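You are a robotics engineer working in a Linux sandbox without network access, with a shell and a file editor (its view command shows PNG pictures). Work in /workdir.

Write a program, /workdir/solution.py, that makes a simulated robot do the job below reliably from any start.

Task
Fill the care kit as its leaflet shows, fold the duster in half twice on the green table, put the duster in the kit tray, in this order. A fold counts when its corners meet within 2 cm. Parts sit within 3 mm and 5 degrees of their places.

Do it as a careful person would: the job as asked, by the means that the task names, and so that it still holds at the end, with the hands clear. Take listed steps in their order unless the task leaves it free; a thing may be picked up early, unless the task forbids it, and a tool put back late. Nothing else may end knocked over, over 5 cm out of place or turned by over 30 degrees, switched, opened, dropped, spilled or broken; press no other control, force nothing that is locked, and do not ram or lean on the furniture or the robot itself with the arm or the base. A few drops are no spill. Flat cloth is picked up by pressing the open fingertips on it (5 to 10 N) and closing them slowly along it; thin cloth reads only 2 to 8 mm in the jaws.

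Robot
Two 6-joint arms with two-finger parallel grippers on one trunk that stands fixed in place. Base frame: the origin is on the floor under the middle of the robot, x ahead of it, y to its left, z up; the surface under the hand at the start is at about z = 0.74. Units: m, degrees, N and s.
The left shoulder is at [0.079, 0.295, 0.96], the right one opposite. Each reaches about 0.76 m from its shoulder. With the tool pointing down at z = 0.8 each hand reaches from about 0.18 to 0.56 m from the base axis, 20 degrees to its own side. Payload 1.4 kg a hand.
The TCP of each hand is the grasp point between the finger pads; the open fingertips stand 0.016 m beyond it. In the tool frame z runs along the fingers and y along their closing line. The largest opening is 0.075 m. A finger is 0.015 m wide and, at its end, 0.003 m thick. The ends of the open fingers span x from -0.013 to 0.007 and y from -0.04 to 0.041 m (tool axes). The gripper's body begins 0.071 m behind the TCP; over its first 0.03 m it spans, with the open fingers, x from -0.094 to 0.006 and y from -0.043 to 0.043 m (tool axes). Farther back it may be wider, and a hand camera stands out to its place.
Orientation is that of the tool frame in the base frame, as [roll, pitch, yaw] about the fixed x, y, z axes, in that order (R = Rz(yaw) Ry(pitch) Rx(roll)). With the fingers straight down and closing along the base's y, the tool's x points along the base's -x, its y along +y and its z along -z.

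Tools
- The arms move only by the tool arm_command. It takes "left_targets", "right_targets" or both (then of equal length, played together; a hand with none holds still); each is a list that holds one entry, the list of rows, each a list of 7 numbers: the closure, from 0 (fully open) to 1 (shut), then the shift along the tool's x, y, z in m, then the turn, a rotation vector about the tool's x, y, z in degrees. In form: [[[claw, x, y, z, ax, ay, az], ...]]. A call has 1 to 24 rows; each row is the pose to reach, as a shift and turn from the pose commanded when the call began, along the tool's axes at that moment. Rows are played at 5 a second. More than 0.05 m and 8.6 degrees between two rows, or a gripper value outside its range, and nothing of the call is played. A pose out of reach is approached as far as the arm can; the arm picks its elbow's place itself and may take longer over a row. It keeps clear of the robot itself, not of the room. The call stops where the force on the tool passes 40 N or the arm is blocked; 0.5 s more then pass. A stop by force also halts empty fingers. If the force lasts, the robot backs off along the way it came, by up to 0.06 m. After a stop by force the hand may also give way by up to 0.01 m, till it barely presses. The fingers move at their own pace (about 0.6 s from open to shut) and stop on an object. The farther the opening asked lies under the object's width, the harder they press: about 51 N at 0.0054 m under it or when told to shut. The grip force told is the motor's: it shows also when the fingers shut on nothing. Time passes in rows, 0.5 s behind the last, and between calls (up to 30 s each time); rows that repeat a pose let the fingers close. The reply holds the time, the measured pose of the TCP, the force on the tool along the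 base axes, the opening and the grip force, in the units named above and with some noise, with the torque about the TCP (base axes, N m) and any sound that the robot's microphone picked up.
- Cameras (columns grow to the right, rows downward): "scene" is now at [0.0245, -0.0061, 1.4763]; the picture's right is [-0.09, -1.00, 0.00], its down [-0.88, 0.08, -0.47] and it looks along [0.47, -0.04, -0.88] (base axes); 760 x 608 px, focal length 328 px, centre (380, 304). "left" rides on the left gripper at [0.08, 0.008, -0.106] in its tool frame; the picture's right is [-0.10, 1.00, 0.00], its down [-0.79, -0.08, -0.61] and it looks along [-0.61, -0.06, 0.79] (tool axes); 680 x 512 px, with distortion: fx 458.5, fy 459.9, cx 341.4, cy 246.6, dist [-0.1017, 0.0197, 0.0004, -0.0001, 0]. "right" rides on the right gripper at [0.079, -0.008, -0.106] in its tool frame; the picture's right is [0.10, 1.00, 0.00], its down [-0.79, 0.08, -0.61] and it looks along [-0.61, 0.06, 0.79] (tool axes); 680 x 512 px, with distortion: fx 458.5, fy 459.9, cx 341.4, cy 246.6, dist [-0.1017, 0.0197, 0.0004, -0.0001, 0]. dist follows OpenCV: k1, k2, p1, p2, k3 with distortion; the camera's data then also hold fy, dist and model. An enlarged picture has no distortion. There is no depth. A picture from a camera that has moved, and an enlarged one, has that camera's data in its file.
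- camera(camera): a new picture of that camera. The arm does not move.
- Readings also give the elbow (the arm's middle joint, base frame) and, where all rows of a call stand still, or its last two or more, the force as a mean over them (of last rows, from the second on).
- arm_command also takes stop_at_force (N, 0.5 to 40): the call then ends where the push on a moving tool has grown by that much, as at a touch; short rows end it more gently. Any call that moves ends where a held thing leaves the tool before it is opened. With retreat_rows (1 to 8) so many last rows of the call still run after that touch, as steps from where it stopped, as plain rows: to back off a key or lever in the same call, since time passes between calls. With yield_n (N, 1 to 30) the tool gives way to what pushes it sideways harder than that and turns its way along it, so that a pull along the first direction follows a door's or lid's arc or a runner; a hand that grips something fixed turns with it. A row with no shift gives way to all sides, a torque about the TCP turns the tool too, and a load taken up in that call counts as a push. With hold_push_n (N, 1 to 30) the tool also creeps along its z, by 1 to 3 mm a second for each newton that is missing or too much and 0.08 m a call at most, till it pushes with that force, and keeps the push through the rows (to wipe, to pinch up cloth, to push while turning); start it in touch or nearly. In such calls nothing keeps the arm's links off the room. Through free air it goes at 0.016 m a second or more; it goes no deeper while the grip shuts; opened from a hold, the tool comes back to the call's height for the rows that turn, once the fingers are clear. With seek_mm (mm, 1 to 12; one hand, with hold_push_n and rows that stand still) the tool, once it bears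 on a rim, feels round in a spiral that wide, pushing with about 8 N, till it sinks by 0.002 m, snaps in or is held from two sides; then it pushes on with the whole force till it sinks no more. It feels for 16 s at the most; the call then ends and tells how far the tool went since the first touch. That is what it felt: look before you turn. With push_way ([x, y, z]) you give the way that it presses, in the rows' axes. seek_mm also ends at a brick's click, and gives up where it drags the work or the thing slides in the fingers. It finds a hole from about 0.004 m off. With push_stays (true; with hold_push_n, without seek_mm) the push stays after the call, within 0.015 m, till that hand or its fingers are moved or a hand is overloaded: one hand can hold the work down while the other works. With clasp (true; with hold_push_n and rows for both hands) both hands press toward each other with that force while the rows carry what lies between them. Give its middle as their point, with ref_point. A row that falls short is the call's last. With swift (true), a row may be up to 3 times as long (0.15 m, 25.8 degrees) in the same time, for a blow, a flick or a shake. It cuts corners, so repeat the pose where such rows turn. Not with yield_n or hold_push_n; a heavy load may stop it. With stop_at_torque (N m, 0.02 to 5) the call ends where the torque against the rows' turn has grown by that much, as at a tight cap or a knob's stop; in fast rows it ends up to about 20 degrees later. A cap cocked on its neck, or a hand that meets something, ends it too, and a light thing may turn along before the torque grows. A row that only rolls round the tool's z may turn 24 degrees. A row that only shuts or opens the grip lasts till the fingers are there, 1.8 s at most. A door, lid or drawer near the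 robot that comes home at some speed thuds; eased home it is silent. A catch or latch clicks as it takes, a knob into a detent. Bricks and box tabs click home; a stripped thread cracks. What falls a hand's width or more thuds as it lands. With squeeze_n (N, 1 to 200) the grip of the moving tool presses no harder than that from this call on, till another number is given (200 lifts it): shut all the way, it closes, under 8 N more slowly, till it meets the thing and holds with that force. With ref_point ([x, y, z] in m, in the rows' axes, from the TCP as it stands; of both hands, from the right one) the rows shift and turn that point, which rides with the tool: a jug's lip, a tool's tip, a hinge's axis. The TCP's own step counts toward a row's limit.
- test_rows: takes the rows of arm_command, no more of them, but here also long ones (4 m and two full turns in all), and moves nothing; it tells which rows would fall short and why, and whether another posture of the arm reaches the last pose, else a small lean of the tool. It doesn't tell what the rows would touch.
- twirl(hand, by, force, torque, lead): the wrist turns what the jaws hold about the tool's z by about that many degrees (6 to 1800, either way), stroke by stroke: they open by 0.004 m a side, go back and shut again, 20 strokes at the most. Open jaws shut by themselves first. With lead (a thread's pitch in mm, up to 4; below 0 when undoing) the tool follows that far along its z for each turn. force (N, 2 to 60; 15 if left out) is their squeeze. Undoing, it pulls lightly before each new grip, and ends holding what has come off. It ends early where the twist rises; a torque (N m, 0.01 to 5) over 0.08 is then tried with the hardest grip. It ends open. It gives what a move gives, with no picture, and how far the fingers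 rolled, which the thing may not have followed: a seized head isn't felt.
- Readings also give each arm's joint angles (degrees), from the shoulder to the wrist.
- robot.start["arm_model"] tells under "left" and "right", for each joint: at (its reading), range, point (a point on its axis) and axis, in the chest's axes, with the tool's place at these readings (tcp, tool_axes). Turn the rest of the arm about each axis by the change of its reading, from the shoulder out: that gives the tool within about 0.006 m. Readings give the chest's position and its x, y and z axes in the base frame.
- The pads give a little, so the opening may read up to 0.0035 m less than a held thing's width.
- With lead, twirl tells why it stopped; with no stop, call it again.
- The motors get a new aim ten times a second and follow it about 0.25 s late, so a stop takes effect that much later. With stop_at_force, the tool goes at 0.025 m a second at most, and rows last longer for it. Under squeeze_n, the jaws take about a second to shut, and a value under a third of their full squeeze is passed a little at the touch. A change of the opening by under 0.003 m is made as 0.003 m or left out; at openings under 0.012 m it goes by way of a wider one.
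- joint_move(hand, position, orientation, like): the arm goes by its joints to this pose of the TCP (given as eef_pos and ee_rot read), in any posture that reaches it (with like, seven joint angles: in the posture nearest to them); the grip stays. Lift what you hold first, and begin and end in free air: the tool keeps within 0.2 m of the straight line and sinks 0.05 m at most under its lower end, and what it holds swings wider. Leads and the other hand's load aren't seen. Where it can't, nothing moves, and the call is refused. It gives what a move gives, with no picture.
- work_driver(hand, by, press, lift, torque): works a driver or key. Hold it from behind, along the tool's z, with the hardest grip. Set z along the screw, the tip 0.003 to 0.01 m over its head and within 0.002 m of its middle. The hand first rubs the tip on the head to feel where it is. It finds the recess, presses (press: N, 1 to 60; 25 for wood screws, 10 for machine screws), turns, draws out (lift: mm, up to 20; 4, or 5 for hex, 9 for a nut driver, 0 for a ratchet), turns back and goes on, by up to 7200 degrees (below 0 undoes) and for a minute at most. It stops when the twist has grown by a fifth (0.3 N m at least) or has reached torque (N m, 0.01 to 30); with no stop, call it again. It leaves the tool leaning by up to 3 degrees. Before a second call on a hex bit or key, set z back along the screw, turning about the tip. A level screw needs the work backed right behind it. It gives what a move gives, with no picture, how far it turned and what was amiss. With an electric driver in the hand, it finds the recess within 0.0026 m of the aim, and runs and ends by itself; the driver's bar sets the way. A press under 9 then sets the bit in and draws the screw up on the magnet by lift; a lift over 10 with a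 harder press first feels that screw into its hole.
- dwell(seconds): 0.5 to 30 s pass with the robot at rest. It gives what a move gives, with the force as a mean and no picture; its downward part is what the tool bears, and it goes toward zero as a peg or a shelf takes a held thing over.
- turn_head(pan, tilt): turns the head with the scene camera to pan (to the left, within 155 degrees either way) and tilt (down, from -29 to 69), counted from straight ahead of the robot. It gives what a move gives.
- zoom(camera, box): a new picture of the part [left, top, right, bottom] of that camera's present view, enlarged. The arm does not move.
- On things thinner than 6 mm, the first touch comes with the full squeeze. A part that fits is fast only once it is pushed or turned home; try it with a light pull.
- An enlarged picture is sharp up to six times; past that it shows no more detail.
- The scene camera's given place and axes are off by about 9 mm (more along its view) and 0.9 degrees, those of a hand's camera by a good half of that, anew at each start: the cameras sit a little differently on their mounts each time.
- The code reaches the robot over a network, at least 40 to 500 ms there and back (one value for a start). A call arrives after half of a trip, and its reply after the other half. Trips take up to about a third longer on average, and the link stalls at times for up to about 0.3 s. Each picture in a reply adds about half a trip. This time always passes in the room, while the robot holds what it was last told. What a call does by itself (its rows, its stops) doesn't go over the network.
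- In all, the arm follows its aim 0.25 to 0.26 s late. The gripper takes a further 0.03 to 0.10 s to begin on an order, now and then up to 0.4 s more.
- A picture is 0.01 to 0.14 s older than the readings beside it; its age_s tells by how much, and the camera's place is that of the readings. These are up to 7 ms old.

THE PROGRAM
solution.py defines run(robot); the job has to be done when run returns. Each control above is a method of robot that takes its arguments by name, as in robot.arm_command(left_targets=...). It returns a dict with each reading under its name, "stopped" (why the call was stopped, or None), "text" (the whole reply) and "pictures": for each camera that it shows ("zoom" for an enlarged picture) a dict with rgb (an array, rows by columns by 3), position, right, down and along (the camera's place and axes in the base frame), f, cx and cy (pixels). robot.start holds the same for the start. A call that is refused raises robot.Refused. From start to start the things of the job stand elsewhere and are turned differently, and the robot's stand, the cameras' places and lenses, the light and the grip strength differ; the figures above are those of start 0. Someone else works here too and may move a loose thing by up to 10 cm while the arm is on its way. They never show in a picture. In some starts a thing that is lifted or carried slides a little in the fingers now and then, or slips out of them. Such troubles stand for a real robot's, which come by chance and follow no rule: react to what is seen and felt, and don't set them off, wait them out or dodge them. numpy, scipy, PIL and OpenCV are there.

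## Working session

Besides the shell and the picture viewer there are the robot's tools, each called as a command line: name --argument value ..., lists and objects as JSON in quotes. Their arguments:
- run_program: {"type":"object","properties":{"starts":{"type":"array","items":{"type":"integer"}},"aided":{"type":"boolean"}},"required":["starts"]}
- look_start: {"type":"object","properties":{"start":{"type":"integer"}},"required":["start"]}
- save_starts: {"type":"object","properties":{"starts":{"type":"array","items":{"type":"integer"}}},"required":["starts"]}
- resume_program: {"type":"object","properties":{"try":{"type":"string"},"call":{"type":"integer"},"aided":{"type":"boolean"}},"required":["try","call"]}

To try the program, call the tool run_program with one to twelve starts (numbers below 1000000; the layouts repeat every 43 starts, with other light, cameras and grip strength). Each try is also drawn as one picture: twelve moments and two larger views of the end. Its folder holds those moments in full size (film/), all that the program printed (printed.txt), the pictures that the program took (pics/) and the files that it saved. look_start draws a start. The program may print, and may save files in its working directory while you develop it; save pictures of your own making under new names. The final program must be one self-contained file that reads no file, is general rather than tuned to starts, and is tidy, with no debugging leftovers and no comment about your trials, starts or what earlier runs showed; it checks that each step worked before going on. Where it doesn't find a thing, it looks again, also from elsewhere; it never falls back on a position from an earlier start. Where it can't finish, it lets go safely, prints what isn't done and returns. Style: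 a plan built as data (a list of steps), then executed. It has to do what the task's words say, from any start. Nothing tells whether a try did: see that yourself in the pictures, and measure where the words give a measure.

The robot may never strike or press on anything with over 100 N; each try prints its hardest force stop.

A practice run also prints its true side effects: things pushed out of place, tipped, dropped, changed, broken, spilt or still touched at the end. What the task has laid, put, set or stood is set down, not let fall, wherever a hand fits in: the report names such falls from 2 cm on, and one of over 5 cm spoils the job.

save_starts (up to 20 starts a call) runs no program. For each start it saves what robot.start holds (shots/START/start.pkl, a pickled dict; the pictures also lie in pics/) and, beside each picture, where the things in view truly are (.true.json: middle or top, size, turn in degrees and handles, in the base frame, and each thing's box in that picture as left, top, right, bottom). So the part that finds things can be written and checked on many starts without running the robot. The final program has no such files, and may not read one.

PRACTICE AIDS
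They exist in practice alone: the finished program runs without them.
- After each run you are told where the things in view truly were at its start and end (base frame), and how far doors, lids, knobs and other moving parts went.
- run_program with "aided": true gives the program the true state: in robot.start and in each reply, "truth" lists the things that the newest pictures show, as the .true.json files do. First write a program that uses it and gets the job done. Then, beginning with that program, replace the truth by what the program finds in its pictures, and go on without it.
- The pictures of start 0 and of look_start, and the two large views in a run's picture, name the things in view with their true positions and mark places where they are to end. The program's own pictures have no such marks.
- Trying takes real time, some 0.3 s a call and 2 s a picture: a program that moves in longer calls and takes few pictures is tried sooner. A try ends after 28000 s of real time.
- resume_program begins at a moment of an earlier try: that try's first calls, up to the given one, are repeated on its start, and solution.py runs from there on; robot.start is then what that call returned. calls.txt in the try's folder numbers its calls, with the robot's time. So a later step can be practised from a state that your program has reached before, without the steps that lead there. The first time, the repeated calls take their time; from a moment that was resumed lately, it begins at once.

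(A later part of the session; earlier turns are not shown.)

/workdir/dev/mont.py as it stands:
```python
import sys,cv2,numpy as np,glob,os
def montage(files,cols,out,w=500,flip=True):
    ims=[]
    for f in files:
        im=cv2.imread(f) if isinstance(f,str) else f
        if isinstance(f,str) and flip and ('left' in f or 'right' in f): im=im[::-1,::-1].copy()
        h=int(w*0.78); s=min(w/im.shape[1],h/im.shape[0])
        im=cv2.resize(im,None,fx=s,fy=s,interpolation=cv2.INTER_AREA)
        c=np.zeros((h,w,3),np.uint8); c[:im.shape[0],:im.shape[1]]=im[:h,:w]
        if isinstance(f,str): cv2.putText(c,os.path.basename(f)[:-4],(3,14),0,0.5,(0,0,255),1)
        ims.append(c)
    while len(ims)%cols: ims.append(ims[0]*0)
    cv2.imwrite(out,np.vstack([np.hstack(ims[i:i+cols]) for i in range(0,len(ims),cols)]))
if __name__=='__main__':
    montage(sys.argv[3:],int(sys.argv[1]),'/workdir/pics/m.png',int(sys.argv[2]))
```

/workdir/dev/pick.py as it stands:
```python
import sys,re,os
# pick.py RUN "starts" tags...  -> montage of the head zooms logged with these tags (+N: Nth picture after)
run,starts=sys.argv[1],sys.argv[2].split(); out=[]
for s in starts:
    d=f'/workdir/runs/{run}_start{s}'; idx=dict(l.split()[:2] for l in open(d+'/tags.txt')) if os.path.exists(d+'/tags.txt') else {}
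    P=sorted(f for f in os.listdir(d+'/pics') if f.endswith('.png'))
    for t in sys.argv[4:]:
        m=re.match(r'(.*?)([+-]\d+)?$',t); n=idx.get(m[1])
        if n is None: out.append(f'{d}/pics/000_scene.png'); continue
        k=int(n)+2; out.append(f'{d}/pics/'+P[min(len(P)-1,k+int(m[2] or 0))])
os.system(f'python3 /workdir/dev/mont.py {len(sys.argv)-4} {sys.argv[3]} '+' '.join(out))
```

```bash
cd /workdir && cat src/i_cloth.py && cat src/e_arm.py
```

```text
# ---------------------------------------------------------------- handling cloth

TIP = np.array([0.005, 0.0, 0.016])
AHEAD, LEFT = np.eye(3)[:2]

# A pinch: the opening and the push that it begins with, and the opening at which the push is eased. At an edge also:
# how far outside it one finger stands, how much higher the other, down to which opening that step is kept,
# and by what share of the closing the hand moves in.
Pinch = namedtuple("Pinch", "opening force ease_at outside rise level_to advance", defaults=[0.0, 0.0, 0.0, 0.03, 0.0])


def toward(degrees):
    return about_z(degrees)[:, 0]


def hand_at(tip, heading, lean, tilt=0.0):
    """The pose with the fingertips at a place. Tilt swings the tips to the left of the heading."""
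    return placing(TIP, tip, turned(toward(heading) * np.radians(tilt)) @ attitude(heading, lean))


def roomiest(cell, arm, poses):
    """Of poses in order of preference, the first that leaves room for the hand and its arm, else the best."""
    best = -np.inf, None
    for pose in poses:
        room = min(room_for(arm, pose), clearance(cell, pose.outward(HAND)))
        best = max(best, (room, pose), key=lambda option: option[0])
        if room > 0.006:
            break
    if best[0] < 0.006: print('   tight', mm(best[0])) #D
    if best[0] < -0.012:
        raise Trouble(f"the duster lies where the {arm.name} hand has no room")
    return best[1]


def level_hand(cell, arm, tip, heading, lean, turns=0):
    """A pose with a level closing line, as near to this heading and lean as there is room for."""
    options = sorted((more + 1.3 * abs(turn), more, turn) for more in range(0, 39 - lean, 3) for turn in range(-turns, turns + 1, 5))
    return roomiest(cell, arm, (hand_at(tip, heading + turn, lean + more) for _, more, turn in options))


def facing(cell, middle, across, half, lean, tilt):
    """Both hands facing each other, their tips swung ahead by as near to the tilt as each has room for."""
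    swings = sorted(range(-45, 46, 3), key=lambda swing: abs(swing - tilt))
    return {arm: roomiest(cell, arm, (hand_at(middle + across * half * arm.side, bearing(-across * arm.side), lean, swing * arm.side)
                                      for swing in swings)) for arm in cell.arms}


def follow(cell, way, step):
    if not cell.move({arm: [poses[arm] for poses in way] for arm in way[0]}, step, limp=True):
        raise Trouble(f"a hand was stopped: {cell.stopped}")


def press(cell, rows, force):
    down = np.mean([arm.reading.axes.T @ -UP for arm in rows], 0)
    if not cell.play(rows, limp=True, hold_push_n=force, push_way=down.tolist()):
        raise Trouble(f"a hand was stopped: {cell.stopped}")


def edge_pose(cell, arm, edge, inward, heading, lean, grip):
    """The pose to pinch all layers at a point of an edge: one finger stands on the table outside it, the other on the cloth."""
    tip = at_height(edge + inward * (grip.opening / 2 - grip.outside), TABLE_Z + grip.rise / 2)
    return level_hand(cell, arm, tip, heading, lean).turned_about(tip, turned(np.cross(inward, UP) * grip.rise / grip.opening))


def hover(cell, poses, opening):
    """Brings the fingertips from anywhere to a little above their poses, and sees that the duster is still there."""
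    cell.grip(list(poses), opening)
    for arm, pose in poses.items():
        cell.travel(arm, arm.drawn_in(pose.shifted(-pose.axes[:, 2] * 0.06)))
    follow(cell, [{arm: pose.shifted(UP * 0.028) for arm, pose in poses.items()}], 0.012)
    points, tangents = cell.rim
    view = cell.from_head(points.mean(0), 0.27)
    bare = sample(greenness(view), view.project(points + np.cross(UP, tangents) * 0.008)[None]).mean()
    print('   bare', round(float(bare), 3)) #D
    if bare > 0.12:
        raise Trouble("the duster is no longer where it was")


def touch(cell, poses):
    low = {arm: pose.shifted(UP * 0.005) for arm, pose in poses.items()}
    follow(cell, [{arm: pose.shifted(UP * 0.015) for arm, pose in low.items()}, low], 0.012)
    cell.settle(low)


def bear_down(cell, arms, force):
    """Lowers the hands by small steps until each of them presses with a force."""
    for count in range(24):
        missing = {arm: force - arm.force[2] for arm in arms if abs(force - arm.force[2]) > 1.5}
        if not missing:
            print('   bore', count, [a.force.round().tolist() for a in arms]) #D
            return
        cell.play({arm: [(arm.reading.shifted(-UP * 0.00017 * newtons), arm.opening)] for arm, newtons in missing.items()})
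    raise Trouble("the fingertips did not come to press on the duster")


def pinch(cell, poses, grip, inward=np.zeros(3), outward=np.zeros(3)):
    """Presses the open fingertips on the cloth and closes them slowly along it.

    At an edge the hands move in as they close, so the finger on the cloth drags little, and they keep the other on the table.
    """
    def row(arm, width):
        closed = grip.opening - width
        turn = turned(np.cross(inward, UP) * grip.rise * (1 / max(width, grip.level_to) - 1 / grip.opening))
        shift = inward * grip.advance * closed + outward * arm.side * min(1.0, 2 * closed / grip.opening)
        return arm.reading.turned_about(arm.reading.outward(TIP), turn).shifted(shift + UP * 0.003 * (width < grip.ease_at)), width

    touch(cell, poses)
    bear_down(cell, poses, grip.force)
    openings = np.r_[np.linspace(grip.opening, 0, int(grip.opening / 0.0036) + 1)[1:], 0.0, 0.0]
    cell.play({arm: [row(arm, width) for width in openings] for arm in poses}, limp=True)
    print('   pinch', [(ints(a.pose.outward(TIP) - p.outward(TIP)), mm(a.width), round(a.squeeze), round(a.force[2])) for a, p in poses.items()]) #D


def holds_cloth(arm):
    return 0.001 < arm.width < 0.014


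def check_hold(arms):
    for arm in arms:
        if not holds_cloth(arm):
            raise Trouble(f"the duster is not in the {arm.name} hand")


def let_go(cell, arms, opening, way):
    """Opens a little, and takes the fingers off the cloth along the given shifts."""
    cell.grip(arms, opening, int(opening / 0.005), limp=True)
    follow(cell, [{arm: arm.drawn_in(arm.pose.shifted(shift - arm.pose.axes[:, 2] * back)) for arm in arms} for back, shift in way], 0.008)


def withdraw(cell, arms):
    """Takes empty hands up, apart and aside."""
    apart = unit(flat(cell.left.pose.at - cell.right.pose.at)) * 0.03 + LEFT * 0.05
    follow(cell, [{arm: arm.drawn_in(arm.pose.shifted(UP * 0.03 + apart * arm.side * (len(arms) - 1))) for arm in arms}], 0.03)
    cell.park_both()


def slide(cell, way, opening):
    """Presses fingertips lightly on the cloth and takes them along a way, which all its layers follow."""
    hover(cell, way[0], opening)
    touch(cell, way[0])
    press(cell, {arm: [(arm.reading, opening)] * 7 for arm in way[0]}, 3)
    sunk_by = {arm: UP * (arm.pose.outward(TIP) - pose.outward(TIP)) for arm, pose in way[0].items()}
    press(cell, {arm: [(arm.aim(poses[arm].shifted(shift)), opening) for poses in way[1:] + way[-1:] * 2]
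                 for arm, shift in sunk_by.items()}, 3)
    follow(cell, [{arm: arm.pose.shifted(UP * 0.04) for arm in sunk_by}], 0.01)
    withdraw(cell, list(sunk_by))


def lie_of_duster(cell):
    """The duster as last seen: its corners, its middle, the way across it to the left and the way along it."""
    corners = duster_corners(cell.rim)
    across = unit(flat(corners[0] + corners[3] - corners[1] - corners[2]))
    along = unit(flat(corners[2] + corners[3] - corners[0] - corners[1]))
    return corners, at_height(corners.mean(0), TABLE_Z), across, along


def has_shape(cell, length, width):
    """Whether the duster was last seen to fill a rectangle of these shares of its side."""
    outline = (cell.rim[0][:, :2] * 1000).astype(np.float32)
    sides = np.sort(cv2.minAreaRect(outline)[1])[::-1]
    excess = sides / 1000 - np.array([length, width]) * DUSTER_SIDE
    print('   shape', length, width, ints(excess), round(cv2.contourArea(outline) / sides.prod(), 2)) #D
    return np.abs(excess).max() < 0.03 and cv2.contourArea(outline) > 0.84 * sides.prod()


def rim_point(cell, at, inward):
    """Where a line through a point enters the duster's outline."""
    points = cell.rim[0] - at
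    return at_height(at + inward * (points[np.abs(points @ np.cross(UP, inward)) < 0.01] @ inward).min(), TABLE_Z)


def glance(cell, arm):
    """Looks with a hand's camera. Returns a function that tells of spots on the table: 1 duster, 0 bare, NaN hidden."""
    def cover(spots):
        pixels = view.project(spots)
        return np.where(view.shows(pixels), sample(image, pixels)[..., 0], np.nan)

    view = cell.from_hand(arm)
    view = view.placed(*arm.camera(view, arm.bias))
    warm = np.maximum(np.clip((view.tones[..., 1] - view.tones[..., 2] - 0.15) / 0.1, 0, 1), view.smooth[..., 0] > 250)
    image = np.where(arm.free_of_hand(view) > 0.5, warm, np.nan).astype(np.float32)
    return cover


def grid(at, first, first_range, second, second_range, pitch=0.001):
    a, b = (np.arange(*span, pitch) for span in (first_range, second_range))
    return at_height(at, DUSTER_Z) + a[:, None, None] * first + b[:, None] * second


def edge_seen(cover, near, inward, reach=0.025):
    """Where a line through a point is seen to enter the duster, or None."""
    spots = grid(near, inward, (-reach, reach), np.cross(UP, inward), (-0.002, 0.0021), 0.0005)
    shown = cover(spots).mean(1)
    steps = np.flatnonzero((shown[:-1] < 0.5) & (shown[1:] >= 0.5))
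    return spots[steps[0]:steps[0] + 2].mean((0, 1)) if len(steps) else None


def corner_seen(cover, near, first, second, reach):
    """The duster's corner that points between two directions."""
    spots = grid(near, first, (-reach, reach), second, (-reach, reach))
    spots = spots[largest_patch(cover(spots) > 0.5)]
    if len(spots) > 100:
        corner = spots[(spots @ (first + second)).argmax()]
        if cover(grid(corner, first, (0.003, 0.006), second, (0.003, 0.006))).mean() < 0.2:
            return corner
    raise Trouble("the duster's corner was not seen")

# ---------------------------------------------------------------- the arms

WIDEST = 0.075
WRIST, CAMERA = np.array([-0.044, 0.0, -0.1663]), np.array([0.088, 0.0, -0.117])
STAND_FRONT, STAND_TOP = 0.165, 0.84
UPPER_ARM, FOREARM, WRIST_LINK, SHOULDER_OUT = 0.264, 0.2522, 0.074, 0.02
FINGERTIP = np.array([0.003, 0.0, 0.016])
TIP_CORNERS = np.array([[0.005, -0.0392, 0.016], [0.005, 0.0392, 0.016]])
# A finger's sections from its tip back: z, thickness, and x of its two edges.
FINGER = np.array([[0.016, 0.0035, -0.004, 0.006], [0.011, 0.0045, -0.011, 0.006],
                   [-0.010, 0.0085, -0.030, 0.006], [-0.054, 0.025, -0.074, 0.006], [-0.071, 0.027, -0.094, 0.006]])

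# What the readings leave out, and how large each part of it may be.
JOINTS, SAG, BASE_SHIFT, BASE_TURN, LINKS, MOUNT = (slice(a, b) for a, b in
                                                    ((0, 6), (6, 9), (9, 12), (12, 15), (15, 18), (18, 24)))
BIAS_SPREAD = np.r_[0.012, 0.025, 0.025, 0.045, 0.035, 0.035, 0.035, 0.06, 0.1,
                    0.014, 0.01, 0.005, 0.007, 0.014, 0.007, [0.002] * 3, [0.004] * 3, [0.007] * 3]
DRIFT = np.diag(np.r_[BIAS_SPREAD[:MOUNT.start] * 0.025, np.zeros(6)] ** 2)
PLAY = np.diag(np.r_[[0.0006] * 3, [0.002] * 3] ** 2)


def finger_points(opening, side):
    """Points all over one finger, in the tool frame."""
    z = np.r_[np.arange(0.016, -0.02, -0.004), np.arange(-0.02, -0.072, -0.0085)]
    thick, back, front = (np.interp(-z, -FINGER[:, 0], column) for column in FINGER.T[1:])
    return np.vstack([np.c_[back + (front - back) * a, side * (opening / 2 + thick * b), z]
                      for a in np.linspace(0, 1, 6) for b in (0, 1)])


def box_points(low, high, pitch=0.012):
    return np.stack(np.meshgrid(*(np.linspace(a, b, 2 + int((b - a) / pitch)) for a, b in zip(low, high))), -1).reshape(-1, 3)


HAND = np.vstack([box_points((-0.094, -0.05, -0.101), (0.006, 0.05, -0.071), 0.015),
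                  box_points((0.068, -0.028, -0.137), (0.108, 0.028, -0.097), 0.01),
                  box_points((0.0, -0.02, -0.16), (0.07, 0.02, -0.11), 0.02),
                  box_points((-0.075, -0.035, -0.2), (-0.01, 0.035, -0.1), 0.02)])


class Arm:
    """One arm. Its readings are some degrees off, so it learns their bias from what its camera sees."""

    def __init__(self, name, start):
        self.name, self.side = name, 1 if name == "left" else -1
        self.base = np.array([0.06, 0.3 * self.side, 0.96])
        self.bias, self.doubt = np.zeros(len(BIAS_SPREAD)), np.diag(BIAS_SPREAD ** 2)
        self.opening, self.calibrated = WIDEST, False
        self.update(start)

    def update(self, reply):
        angles = reply[self.name + "_ee_rot"]
        self.reading = Pose(np.array(reply[self.name + "_eef_pos"], float),
                            Rotation.from_euler("xyz", angles, degrees=True).as_matrix())
        self.width, self.squeeze = reply[self.name + "_gripper_width"], reply[self.name + "_grasp_force"]
        self.force = np.array(reply[self.name + "_ft_force"], float)

    def skeleton(self, reading):
        """Shoulder, elbow, the two wrist joints, and the axis that the arm bends about."""
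        wrist = reading.outward(WRIST)
        ahead = unit(flat(wrist - self.base))
        across = np.cross(UP, ahead)
        pitch = wrist - WRIST_LINK * unit(reading.axes[:, 2] - across * (reading.axes[:, 2] @ across))
        shoulder = self.base + SHOULDER_OUT * ahead
        span, line = norm(pitch - shoulder), unit(pitch - shoulder)
        along = (span ** 2 + UPPER_ARM ** 2 - FOREARM ** 2) / (2 * span)
        elbow = shoulder + line * along + np.cross(line, across) * np.sqrt(max(UPPER_ARM ** 2 - along ** 2, 0.0))
        return shoulder, elbow, pitch, wrist, across

    def true(self, reading, bias=None):
        """Where the tool is when it reads so."""
        bias = self.bias if bias is None else bias
        *chain, across = self.skeleton(reading)
        links = unit(np.diff(chain, axis=0))
        axes = UP, across, across, across, np.cross(across, links[2]), reading.axes[:, 2]
        weight = reading.outward([-0.03, 0.0, -0.11])
        turns = bias[JOINTS].copy()
        turns[1:4] += bias[SAG] * ((weight - chain[:3]) @ np.cross(across, UP))
        pose = reading.shifted(bias[LINKS] @ links)
        for point, axis, turn in reversed(list(zip([self.base, *chain, chain[3]], axes, turns))):
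            pose = pose.turned_about(point, turned(axis * turn))
        return pose.turned_about(self.base, turned(bias[BASE_TURN])).shifted(bias[BASE_SHIFT])

    def aim(self, pose):
        """What the tool has to read to be at a pose."""
        reading = pose
        for _ in range(3):
            got = self.true(reading)
            reading = Pose(reading.at + pose.at - got.at, pose.axes @ got.axes.T @ reading.axes)
        return reading

    @property
    def pose(self):
        return self.true(self.reading)

    def leeway(self, pose):
        """How far a pose is inside the arm's limits, a degree of a joint counting as 2 mm. Below 0 it is outside."""
        reading = self.aim(pose)
        shoulder, elbow, pitch, wrist, across = self.skeleton(reading)
        link, forearm, span = unit(wrist - pitch), unit(pitch - elbow), norm(pitch - shoulder)
        bend = np.degrees(np.arctan2(np.cross(forearm, link) @ across, forearm @ link))
        roll = np.degrees(np.arccos(np.clip(reading.axes[:, 0] @ np.cross(across, link), -1, 1)))
        camera = reading.outward(CAMERA)
        return min(UPPER_ARM + FOREARM - span, span - 0.13, norm(flat(wrist - self.base)) - 0.09,
                   0.002 * (88 - abs(bend - 13.8)), 0.002 * (118 - roll), norm(flat(camera - self.base)) - 0.075,
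                   max(camera[0] - STAND_FRONT, camera[2] - STAND_TOP) - 0.026)

    def reaches(self, pose, spare=0.01):
        return self.leeway(pose) > spare

    def drawn_in(self, pose):
        """The pose, moved toward the arm's base or away from it as far as its reach requires."""
        inward = unit(flat(self.base - pose.at))
        moved = (pose.shifted(inward * way) for way in sorted(np.arange(-20, 50) * 0.004, key=abs))
        return next((p for p in moved if self.reaches(p)), pose)

    def heading_to(self, point):
        return bearing(point - self.base)

    def camera(self, view, bias):
        """Where the camera was that took a picture at the present reading."""
        tool = self.true(self.reading, bias)
        axes = tool.axes @ turned(bias[MOUNT][3:]) @ self.reading.axes.T @ view.axes
        return Pose(tool.outward(self.reading.inward(view.eye) + bias[MOUNT][:3]), axes)

    def free_of_hand(self, view):
        """1 where the picture shows the room, 0 where it may show the hand itself."""
        free, pose = np.ones(view.size[::-1], np.float32), self.pose
        shapes = [finger_points(self.width, side) for side in (-1, 1)]
        for shape in shapes + [box_points((-0.09, -0.068, -0.085), (0.008, 0.068, -0.062))]:
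            free = masked(view, free, pose.outward(shape), 3 * view.pixels_per_mm(pose.at))
        return free

    def learn_tips(self, view, pixels):
        """Takes in where the corners of the open fingertips appear in a picture."""
        def residuals(bias):
            corners = self.true(self.reading, bias).outward(TIP_CORNERS)
            return (view.placed(*self.camera(view, bias)).project(corners) - pixels).ravel()

        for scale in (40.0, 8.0):
            bias = solve(residuals, self.bias, self.bias, self.doubt, scale, 8)[0]
        self.bias, self.doubt = solve(residuals, bias, self.bias, self.doubt, 1.5)

    def learn(self, view, fit):
        """Takes in a picture of known things. Returns it in its true place, and the tool's pose by it, or None.

        `fit` gets the picture where it should be and the covariance of that; it returns a nudge and its covariance.
        """
        expected = self.camera(view, self.bias)
        self.doubt = self.doubt + DRIFT
        tool = self.pose #D
        slope = slopes(lambda bias: expected.gap(self.camera(view, bias)), self.bias, np.eye(len(self.bias)) * 0.01) / 0.01
        prior = slope @ self.doubt @ slope.T + PLAY
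        found = fit(view.placed(*expected), prior)
        if found is None or found[0] @ np.linalg.solve(prior, found[0]) > 100:
            print('   learn', self.name, 'FAILED', found is not None and mm(found[0])) #D
            return view.placed(*expected), None
        gain = self.doubt @ slope.T @ np.linalg.inv(prior)
        self.bias = self.bias + gain @ found[0]
        self.doubt = self.doubt - gain @ (prior - found[1]) @ gain.T
        seen, expected = view.placed(*expected).nudged(found[0]), self.camera(view, self.bias)
        print('   learn', self.name, mm(self.pose.at - tool.at), mm(Pose(seen.eye, seen.axes).carrying(expected.own(self.pose)).at - self.pose.at)) #D
        return seen, Pose(seen.eye, seen.axes).carrying(expected.own(self.pose))


# ---------------------------------------------------------------- moving and looking

ROWS_A_CALL = 24
TRAVEL_Z = 0.88


def row_count(start, end, step, degrees):
    gap = start.gap(end)
    return int(max(norm(gap[:3]) / step, np.degrees(norm(gap[3:])) / degrees)) + 1


class Trouble(Exception):
    """Something that the job needs has not worked."""


class Body:
    """The robot's controls, in true poses."""

    def __init__(self, robot):
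        self.robot = robot
        self.left, self.right = self.arms = Arm("left", robot.start), Arm("right", robot.start)
        self.stopped = None

    def call(self, control, **arguments):
        try:
            reply = getattr(self.robot, control)(**arguments)
        except self.robot.Refused as refusal:
            raise Trouble(f"the robot refused a call: {refusal}") from None
        for arm in self.arms:
            arm.update(reply)
        self.stopped = reply["stopped"]
        return reply["text"]

    def picture(self, camera, box=None):
        if box is None:
            return self.robot.camera(camera=camera)["pictures"][camera]
        return self.robot.zoom(camera=camera, box=[int(v) for v in box])["pictures"]["zoom"]

    def play(self, rows, limp=False, **options):
        """Plays, for each arm, rows of (reading, opening). Returns whether they ran to their end.

        A limp load may seem to leave the jaws while it shifts in them; then the rows go on.
        """
        while any(rows.values()):
            limits = (0.1, 18) if options.get("swift") else (0.045, 8)
            lead_in = max(row_count(arm.reading, steps[0][0], *limits) for arm, steps in rows.items())
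            targets = {}
            for arm, steps in rows.items():
                steps[:1] = [(arm.reading.toward(steps[0][0], (i + 1) / lead_in), steps[0][1]) for i in range(lead_in)]
                gaps = [(arm.reading.gap(reading), opening) for reading, opening in steps[:ROWS_A_CALL]]
                targets[arm.name + "_targets"] = [[[float(1 - opening / WIDEST), *gap[:3].tolist(), *np.degrees(gap[3:]).tolist()]
                                                   for gap, opening in gaps]]
            last = re.search(r"stopped in row (\d+)", self.call("arm_command", **targets, **options))
            played = max(int(last[1]), 1) if last else ROWS_A_CALL
            for arm, steps in rows.items():
                arm.opening = steps[:played][-1][1]
                del steps[:played]
            if self.stopped and not (limp and "left the tool" in self.stopped):
                return False
        return True

    def rows_through(self, paths, step, degrees=6.5, before=None):
        """Rows that take each arm through its poses in straight lines, the arms in step with each other."""
        rows = before or {arm: [] for arm in paths}
        for poses in zip(*paths.values()):
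            legs = {arm: (rows[arm][-1][0] if rows[arm] else arm.reading, arm.aim(pose)) for arm, pose in zip(paths, poses)}
            count = max(row_count(a, b, step, degrees) for a, b in legs.values())
            for arm, (a, b) in legs.items():
                rows[arm] += [(a.toward(b, (i + 1) / count), arm.opening) for i in range(count)]
        return rows

    def move(self, paths, step=0.03, **options):
        return self.play(self.rows_through(paths, step), **options)

    def settle(self, poses, within=0.001, tries=3):
        """Corrects what the soft joints have left of a move. Small turns are let be, as they would unsettle the place."""
        for _ in range(tries):
            off = {}
            for arm, pose in poses.items():
                gap = arm.pose.gap(pose)
                if norm(gap[3:]) > 0.02:
                    off[arm] = [pose]
                elif norm(gap[:3]) > within:
                    off[arm] = [arm.pose._replace(at=pose.at)]
            if not off or not self.move(off, step=0.01):
                return

    def grip(self, arms, opening, rows=1, **options):
        steps = {arm: [(arm.reading, w) for w in np.linspace(arm.opening, opening, rows + 1)[1:]] for arm in arms}
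        return self.play(steps, **options)

    def travel(self, arm, pose, height=TRAVEL_Z):
        """Goes up, over everything on the table, and down to a pose. The wrist never rolls round by its back."""
        start, end = arm.pose.raised_to(height), pose.raised_to(height)
        ring = min(0.25, *(norm(flat(p.at - arm.base)) for p in (start, end)))
        swings = [arm.heading_to(p.at) for p in (start, end)]
        rolls = [(bearing(np.cross(p.axes[:, 1], UP)) - swing + 180) % 360 - 180 for p, swing in zip((start, end), swings)]
        upright = [Pose(p.at, about_z(-swing - roll) @ p.axes) for p, swing, roll in zip((start, end), swings, rolls)]
        path = []
        for share in np.linspace(0, 1, 5):
            at, axes = upright[0].toward(upright[1], share)
            at = at + unit(flat(at - arm.base)) * max(0.0, ring - norm(flat(at - arm.base)))
            path.append(arm.drawn_in(Pose(at, about_z(arm.heading_to(at) + np.interp(share, (0, 1), rolls)) @ axes)))
        rows = self.rows_through({arm: path[:1] * 2}, 0.04)
        rows = self.rows_through({arm: path[1:] + path[-1:]}, 0.08, 15, rows)
        if not self.play(self.rows_through({arm: [pose]}, 0.03, before=rows), swift=True):
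            raise Trouble(f"the {arm.name} arm was stopped on its way: {self.stopped}")

    def park(self, arm):
        """Takes an arm aside, out of the head's view of the table."""
        pose = Pose(arm.base + (0.07, 0.26 * arm.side, 0.02), attitude(75 * arm.side, 0))
        if norm(arm.pose.at - pose.at) > 0.05:
            self.travel(arm, pose)

    def park_both(self):
        for arm in sorted(self.arms, key=lambda arm: arm.pose.at[0]):
            self.park(arm)


def leaning(arm, tool_point, at, turn=0.0, least=0, most=56):
    """The least leaning pose within reach that brings a point of the tool to a place, or None."""
    for lean in range(least, most + 1, 2):
        pose = placing(tool_point, at, attitude(arm.heading_to(at) + turn, lean))
        if arm.reaches(pose):
            return pose
    return None
```

```bash
cd /workdir && cat src/g_cell.py; ls runs | tail -8; sed -n '/STEP turn/,$p' runs/112_start128/log.txt | head -30
```

```text
# ---------------------------------------------------------------- the workplace

HEAD_TILT = 54
HEAD_WAYS = (0, HEAD_TILT), (0, HEAD_TILT + 8), (10, HEAD_TILT), (-10, HEAD_TILT)
# Where each hand looks at the duster from: ahead and outward of its middle, height, turn and lean.
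SIGHTS = ((-0.10, 0.04, 0.97, 0, 0), (-0.03, 0.0, 0.93, 35, 10), (-0.14, 0.10, 0.89, 0, 28), (0.03, 0.10, 0.90, -30, 20),
          (0.08, 0.03, 0.88, 0, 30), (-0.06, -0.10, 0.88, 0, 14), (-0.10, 0.02, 0.88, -35, 4))


class Cell(Body):
    """The robot with what it knows of its table."""

    def __init__(self, robot):
        super().__init__(robot)
        self.head = self.table = self.rim = self.tray = self.leaflet = None
        self.parts, self.seated, self.loads, self.misses = {}, set(), {}, []
        self.mount, self.casts = np.zeros(6), {}

    def from_head(self, at=None, half_width=0.28):
        """A picture from the head, whole or enlarged about a point."""
        box = None
        if at is not None:
            half = np.array([1.0, 0.8]) * half_width * 1000 * self.head.pixels_per_mm(at)
            middle = np.clip(self.head.project(at), half, self.head.size - half)
            box = np.r_[middle - half, middle + half]
        return View(self.picture("scene", box), self.casts["scene"]).nudged(self.mount)

    def from_hand(self, arm, box=None):
        """A picture from a hand at rest, in the place that its readings give."""
        self.call("dwell", seconds=0.5)
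        picture = self.picture(arm.name, box)
        if self.casts.get(arm.name) is None and box is None:
            self.casts[arm.name] = colour_cast(View(picture))
        return View(picture, self.casts.get(arm.name))

    def survey_table(self):
        self.park_both()
        for pan, tilt in HEAD_WAYS:
            self.call("turn_head", pan=pan, tilt=tilt)
            picture = self.picture("scene")
            self.casts["scene"] = colour_cast(View(picture))
            self.head, self.mount = View(picture, self.casts["scene"]), np.zeros(6)
            place = find_rectangle(self.head, greenness(self.head), TABLE_SIZE, TABLE_Z, 20)
            if place is None:
                continue
            close = [self.from_head(at_height(place, TABLE_Z) + (x, y, 0)) for x in (-0.16, 0.16) for y in (0.25, -0.25)]
            table, mount, matching = fit_table(self.head, close, place)
            if matching > 120:
                self.table, self.mount, self.head = table, mount, self.head.nudged(mount)
                return
        raise Trouble("the green table was not found")

    def looks_round(self):
        """Gives the caller a first look and then further ones, each with the head turned another way."""
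        self.park_both()
        yield
        for pan, tilt in HEAD_WAYS[::-1]:
            self.call("turn_head", pan=pan, tilt=tilt)
            self.head = self.from_head()
            yield

    def survey_duster(self):
        for _ in self.looks_round():
            rough = duster_rim(self.from_head())
            rim = rough and duster_rim(self.from_head(rough[0].mean(0), 0.27))
            if rim is not None:
                self.rim = rim
                return
        raise Trouble("the duster was not found")

    def unhidden(self, view, free=None, but=None):
        """The mask without the pixels that known parts cover."""
        free = np.ones(view.size[::-1], np.float32) if free is None else free
        for part, pose in self.parts.items():
            if part is not but and (pose.at - view.eye) @ view.axes[:, 2] > 0.05:
                free = masked(view, free, part_points(part, pose), 2)
        return free

    def survey_tray(self):
        """Finds the tray, and with it the parts that sit in it. Returns a close picture of it."""
        for _ in self.looks_round():
            wide = self.from_head(at_height(self.table, TABLE_Z), 0.55)
            rough = find_rectangle(wide, (1 - greenness(wide)) * (1 - yellowness(wide)), TRAY_SIZE, BLOCK_TOP, 44)
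            if rough is None:
                continue
            view = self.from_head(at_height(rough, BLOCK_TOP) + (0.02, 0, 0), 0.2)
            self.parts = {part: standing(hole_floor(rough, part)) for part in self.seated}
            tray = fit_tray(view, rough, self.unhidden(view))
            if tray is not None:
                self.tray, self.leaflet = tray, leaflet_end(wide, self.table)
                self.parts = {part: standing(hole_floor(tray, part)) for part in self.seated}
                return view
        raise Trouble("the kit tray was not found")

    def sits_in_hole(self, view, part):
        hole = hole_floor(self.tray, part)
        pose = find_part(view, sunk(part), spots_round(hole, 0.014, 0.014, 0.001), self.unhidden(view, but=part), least=0.38)
        print('   sits', part.name, pose is not None and mm(pose.at - hole)) #D
        return pose is not None and norm(pose.at - hole) < 0.0045

    def search(self, view, part, free=None, fallen=False):
        """Looks for a part in a picture, on the table and in the tray."""
        spots = spots_round(at_height(self.table, TABLE_Z), *TABLE_SIZE / 2, 0.003 if fallen else 0.002)
        in_tray = level_pose(self.tray).inward(spots)
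        on_tray = (np.abs(in_tray[:, :2]) < TRAY_SIZE / 2).all(1)
        spots[on_tray, 2] = np.where(in_tray[on_tray, 0] > BLOCK_FRONT, BLOCK_TOP, TRAY_FLOOR)
        room = (spots[:, 1] > self.leaflet) | (spots[:, 0] < self.table[0] + 0.09)
        for other, pose in self.parts.items():
            room &= norm((spots - pose.at)[:, :2]) > other.drums[0][0] + part.drums[0][0] - 0.004
        attitudes = [about_z(turn) @ ON_ITS_SIDE for turn in range(0, 360, 12)] if fallen else [UPRIGHT]
        pose = find_part(view, part, spots[room] + UP * part.drums[0][0] * fallen, self.unhidden(view, free), attitudes)
        if pose is not None:
            self.parts[part] = pose

    def views_of_table(self):
        """Ever closer pictures of the table, from the head and then from the hands, each with its mask."""
        middle = at_height(self.table, TABLE_Z)
        for x, y, half_width in ((-0.05, 0.22, 0.37), (-0.12, -0.2, 0.28), (-0.14, 0.2, 0.3), (0.1, 0.28, 0.26)):
            yield self.from_head(middle + (x, y, 0), half_width), None
        for arm, x, y in ((self.left, -0.2, 0.3), (self.left, 0.0, 0.3), (self.left, -0.2, 0.05), (self.right, -0.2, -0.2)):
            self.travel(arm, arm.drawn_in(Pose(middle + (x - 0.08, y, 0.23), attitude(0, 0))))
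            view = self.sight(arm)[0]
            free = arm.free_of_hand(view)
            self.park(arm)
            yield view, free

    def survey_kit(self, wanted):
        """Finds tray, duster and parts anew; for a wanted part that doesn't show, looks again from elsewhere."""
        if self.sits_in_hole(self.survey_tray(), wanted):
            self.seated.add(wanted)
            self.parts[wanted] = standing(hole_floor(self.tray, wanted))
            return
        self.survey_duster()
        for count, (view, free) in enumerate(self.views_of_table()):
            for part in PARTS:
                if part not in self.parts:
                    self.search(view, part, free)
            if wanted not in self.parts and count:
                self.search(view, wanted, free, fallen=True)
            if wanted in self.parts:
                return
        raise Trouble(f"the {wanted.name} was not found on the table")

    def landmarks(self, eye):
        points, tangents = table_edges(self.table)
        open_side = (points[:, 0] < self.table[0]) | (points[:, 1] > self.table[1] + 0.2)
        edges = [self.rim, (points[open_side], tangents[open_side])]
        return joined(edges if self.tray is None else edges + [tray_edges(self.tray)])

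    def sight(self, arm, edges=None, carried=None):
        """A picture from a hand in its true place, and the tool's pose by the known edges in it, or None."""
        def fit(view, prior):
            free = self.unhidden(view, arm.free_of_hand(view))
            if carried is not None:
                free = masked(view, free, carried, 6)
            return fit_edges(view, prior, edges or self.landmarks(view.eye), free)

        seen = arm.learn(self.from_hand(arm), fit)
        keep(self, arm, *seen) #D
        return seen

    def find_fingertips(self, arm):
        middle = self.rim[0].mean(0)
        for height, back in ((0.88, 0.08), (0.91, 0.1), (0.86, 0.04)):
            self.travel(arm, leaning(arm, np.zeros(3), at_height(middle - back * unit(flat(middle - arm.base)), height)))
            view = self.from_hand(arm, (150, 66, 530, 352))
            pixels = fingertip_pixels(view, view.project(arm.reading.outward(TIP_CORNERS)))
            if pixels is not None:
                return arm.learn_tips(view, pixels)
        raise Trouble(f"the {arm.name} fingertips could not be made out")

    def calibrate(self, arm):
        self.survey_duster()
        self.grip([arm], WIDEST)
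        self.find_fingertips(arm)
        middle, seen = flat(self.rim[0].mean(0)), 0
        for ahead, outward, height, turn, lean in SIGHTS:
            pose = leaning(arm, np.zeros(3), middle + (ahead, outward * arm.side, height), turn * arm.side, lean)
            if pose is not None:
                self.travel(arm, pose)
                seen += self.sight(arm)[1] is not None
        self.park(arm)
        arm.calibrated = seen >= 4

110_start85
111_start59
112_start102
112_start113
112_start128
112_start87
112_start91
112_start97
STEP turn the duster for its second fold 483
turned GAPS [-3,-8] [-2,-7] angle -91 sides [313,161,330,157] box 329x168 fill 0.88 at 443,141
real 710
```

```bash
cd /workdir && for s in 102 113 87 91 97; do echo == $s; sed -n '/STEP put the duster/,$p' runs/112_start$s/log.txt | cut -c1-220; done; cat dev/cb.py | head -80; grep -n "WALL_TOP\|TRAY_FLOOR\|TABLE_Z =" src/*.py | head
```

```text
== 102
STEP put the duster in the kit tray 522
  TRAY top 40 S 8.1 [[-4,-1,-7],[-3,4,-6],[0,1,-5]]
  corner [71,75,3]
   find polish tin [502.0, -154.5, 745.0] 0.91 0.67
   sits polish tin [1.7, -0.2, 0.0]
   find oil bottle [500.3, -214.8, 745.0] 0.83 0.65
   sits oil bottle [-0.0, -0.9, 0.0]
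   find buffing brush [499.1, -266.5, 745.0] 0.86 0.43
   sits buffing brush [-1.1, -1.0, 0.0]
   find dark filler stick [501.5, -305.1, 745.0] 0.91 0.62
   sits dark filler stick [1.3, 0.0, 0.0]
   find light filler stick [500.5, -334.8, 745.0] 0.82 0.49
   sits light filler stick [0.4, 0.2, 0.0]
STEP end with the hands clear and every part in its hole 525
real 1126
== 113
STEP put the duster in the kit tray 517
  TRAY top 35 S 32.3 [[5,16,-9],[16,-4,-9],[-4,-15,-7]]
  corner [61,79,4]
   find polish tin [588.4, -314.1, 745.0] 0.94 0.65
   sits polish tin [-0.5, 0.7, 0.0]
   find oil bottle [589.4, -374.0, 745.0] 0.88 0.6
   sits oil bottle [0.7, 0.3, 0.0]
   find buffing brush [589.8, -426.6, 745.0] 0.83 0.49
   sits buffing brush [1.4, -0.7, 0.0]
   find dark filler stick [587.4, -465.5, 745.0] 0.97 0.6
   sits dark filler stick [-0.8, 0.1, 0.0]
   find light filler stick [587.7, -494.5, 745.0] 0.93 0.53
   sits light filler stick [-0.3, 0.9, 0.0]
STEP end with the hands clear and every part in its hole 520
real 988
== 87
STEP put the duster in the kit tray 501
  TRAY top 45 S 18.5 [[-11,14,-5],[-5,7,-5],[-3,4,-2]]
  corner [65,82,3]
   find polish tin [587.9, -264.1, 745.0] 0.93 0.63
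   sits polish tin [1.1, 0.5, 0.0]
   find oil bottle [588.1, -323.7, 745.0] 0.78 0.59
   sits oil bottle [1.7, 0.5, 0.0]
   find buffing brush [587.3, -376.9, 745.0] 0.81 0.43
   sits buffing brush [1.3, -1.2, 0.0]
   find dark filler stick [587.0, -415.1, 745.0] 0.97 0.61
   sits dark filler stick [1.2, 0.4, 0.0]
   find light filler stick [585.9, -444.6, 745.0] 0.9 0.52
   sits light filler stick [0.4, 0.7, 0.0]
STEP end with the hands clear and every part in its hole 504
real 867
== 91
STEP put the duster in the kit tray 564
  TRAY top 42 S 25.8 [[-20,16,-3],[-11,4,-2],[-6,-1,-1]]
  corner [63,79,3]
   find polish tin [593.8, -202.5, 745.0] 0.89 0.66
   sits polish tin [-0.8, -0.6, 0.0]
   find oil bottle [593.0, -261.8, 745.0] 0.85 0.56
   sits oil bottle [-1.8, -0.5, 0.0]
   find buffing brush [593.7, -314.3, 745.0] 0.81 0.47
   sits buffing brush [-1.1, -1.3, 0.0]
   find dark filler stick [594.3, -352.1, 745.0] 0.94 0.65
   sits dark filler stick [-0.6, 0.5, 0.0]
   find light filler stick [594.6, -382.5, 745.0] 0.91 0.5
   sits light filler stick [-0.4, -0.1, 0.0]
STEP end with the hands clear and every part in its hole 567
real 908
== 97
STEP put the duster in the kit tray 545
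  TRAY top 29 S 8.4 [[-5,6,-3],[-1,4,-3],[-2,0,-2]]
  corner [64,79,2]
   find polish tin [588.8, -308.2, 745.0] 0.86 0.64
   sits polish tin [-1.9, 0.7, 0.0]
   find oil bottle [590.2, -367.8, 745.0] 0.91 0.64
   sits oil bottle [-0.4, 0.5, 0.0]
   find buffing brush [589.6, -418.5, 745.0] 0.86 0.5
   sits buffing brush [-0.9, 1.5, 0.0]
   find dark filler stick [589.4, -458.7, 745.0] 0.99 0.64
   sits dark filler stick [-0.9, 1.0, 0.0]
   find light filler stick [590.1, -488.2, 745.0] 0.93 0.54
   sits light filler stick [-0.2, 1.2, 0.0]
STEP end with the hands clear and every part in its hole 548
real 987

V={}; NEAR,FAR=[0,3],[1,2]
def ints(v): return str((np.asarray(v)*1e3).round().astype(int).tolist()).replace(' ','')
def spread(C): return mm(max(norm(p-q) for p in C for q in C))
def cloth(c,tg,at=None,w=.25):
    T=shot(c,c.rim[0].mean(0) if at is None else at,w); t=[t for t in T if t['name']=='duster'][0]; c.top=round((t['top_z']-.74)*1e3); c.open=t['lies_open']; tag(c,tg)
    return to_map(c,t['own_corners'])
def state(c,tg,at,w=.15):
    D=cloth(c,tg,at,w); print(' ',tg,'top',c.top,'S',spread(D),ints(D[1:]-D[0])); return D
def ready_cloth(robot):
    c,s=ready(robot); c.survey_tray(); c.seated=set(PARTS); c.parts={p:standing(hole_floor(c.tray,p)) for p in PARTS}; return c,s
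def rel(D,o,n,u): return ints(np.c_[(D-o)@n,(D-o)@u,D[:,2]-o[2]])
def shape(c):
    c.survey_duster(); P=c.rim[0][:,:2].astype(np.float32); K=duster_corners(c.rim); (x,y),(a,b),t=cv2.minAreaRect(P*1000)
    return f'sides {ints(norm(K-np.roll(K,-1,0)))} box {a:.0f}x{b:.0f} fill {cv2.contourArea(P*1000)/a/b:.2f} at {x:.0f},{y:.0f}'
def gaps(c,tg):
    s=shape(c); C=cloth(c,tg); print(tg,'GAPS',ints((C[3]-C[0])[:2]),ints((C[2]-C[1])[:2]),'angle',round(bearing(C[1]+C[2]-C[0]-C[3])),s)
def whole(c):
    fold_across(c); gaps(c,'fold1'); turn_strip(c); gaps(c,'turned')
    fold_lengthwise(c); print(shape(c)); state(c,'FOLD2',c.rim[0].mean(0),.13)
    stow(c); print(shape(c)); T=level_pose(c.tray); state(c,'TRAY',T.outward(COMPARTMENT),.17); P=T.inward(c.rim[0])-COMPARTMENT; print('  in tray',ints(P.min(0)[:2]),ints(P.max(0)[:2]))
src/b_geom.py:4:TABLE_Z = 0.74
src/d_tray.py:4:TRAY_FLOOR, BLOCK_TOP, WALL_TOP = 0.745, 0.757, 0.766
src/d_tray.py:5:BLOCK_FRONT, HOLES_X, WALL, HOLE_DEPTH = 0.07, 0.114, 0.006, BLOCK_TOP - TRAY_FLOOR
src/d_tray.py:37:    return level_pose(tray).outward([HOLES_X, part.hole[0], TRAY_FLOOR])
src/d_tray.py:45:    edges += [segment((-x + WALL, -y + WALL, WALL_TOP), (-x + WALL, y - WALL, WALL_TOP), 20)]
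src/d_tray.py:48:                  segment((-x + WALL, side * (y - WALL), WALL_TOP), (BLOCK_FRONT, side * (y - WALL), WALL_TOP), 20)]
src/g_cell.py:107:        spots[on_tray, 2] = np.where(in_tray[on_tray, 0] > BLOCK_FRONT, BLOCK_TOP, TRAY_FLOOR)
src/h_kit.py:18:            gap_to_box(level_pose(cell.tray).inward(points), (*-TRAY_SIZE / 2, 0.0), (BLOCK_FRONT + WALL, TRAY_SIZE[1] / 2, WALL_TOP))]
src/j_fold.py:11:COMPARTMENT, COMPARTMENT_SIZE = np.array([-0.041, 0.0, TRAY_FLOOR]), np.array([0.222, 0.224])
src/j_fold.py:228:    middle = at_height(lie_of_duster(cell)[1], TRAY_FLOOR)
```

```bash
cd /workdir && python3 dev/pick.py 112 "97 87 91 113" 260 FOLD2 nipped across TRAY
```

```text
(no output)
```

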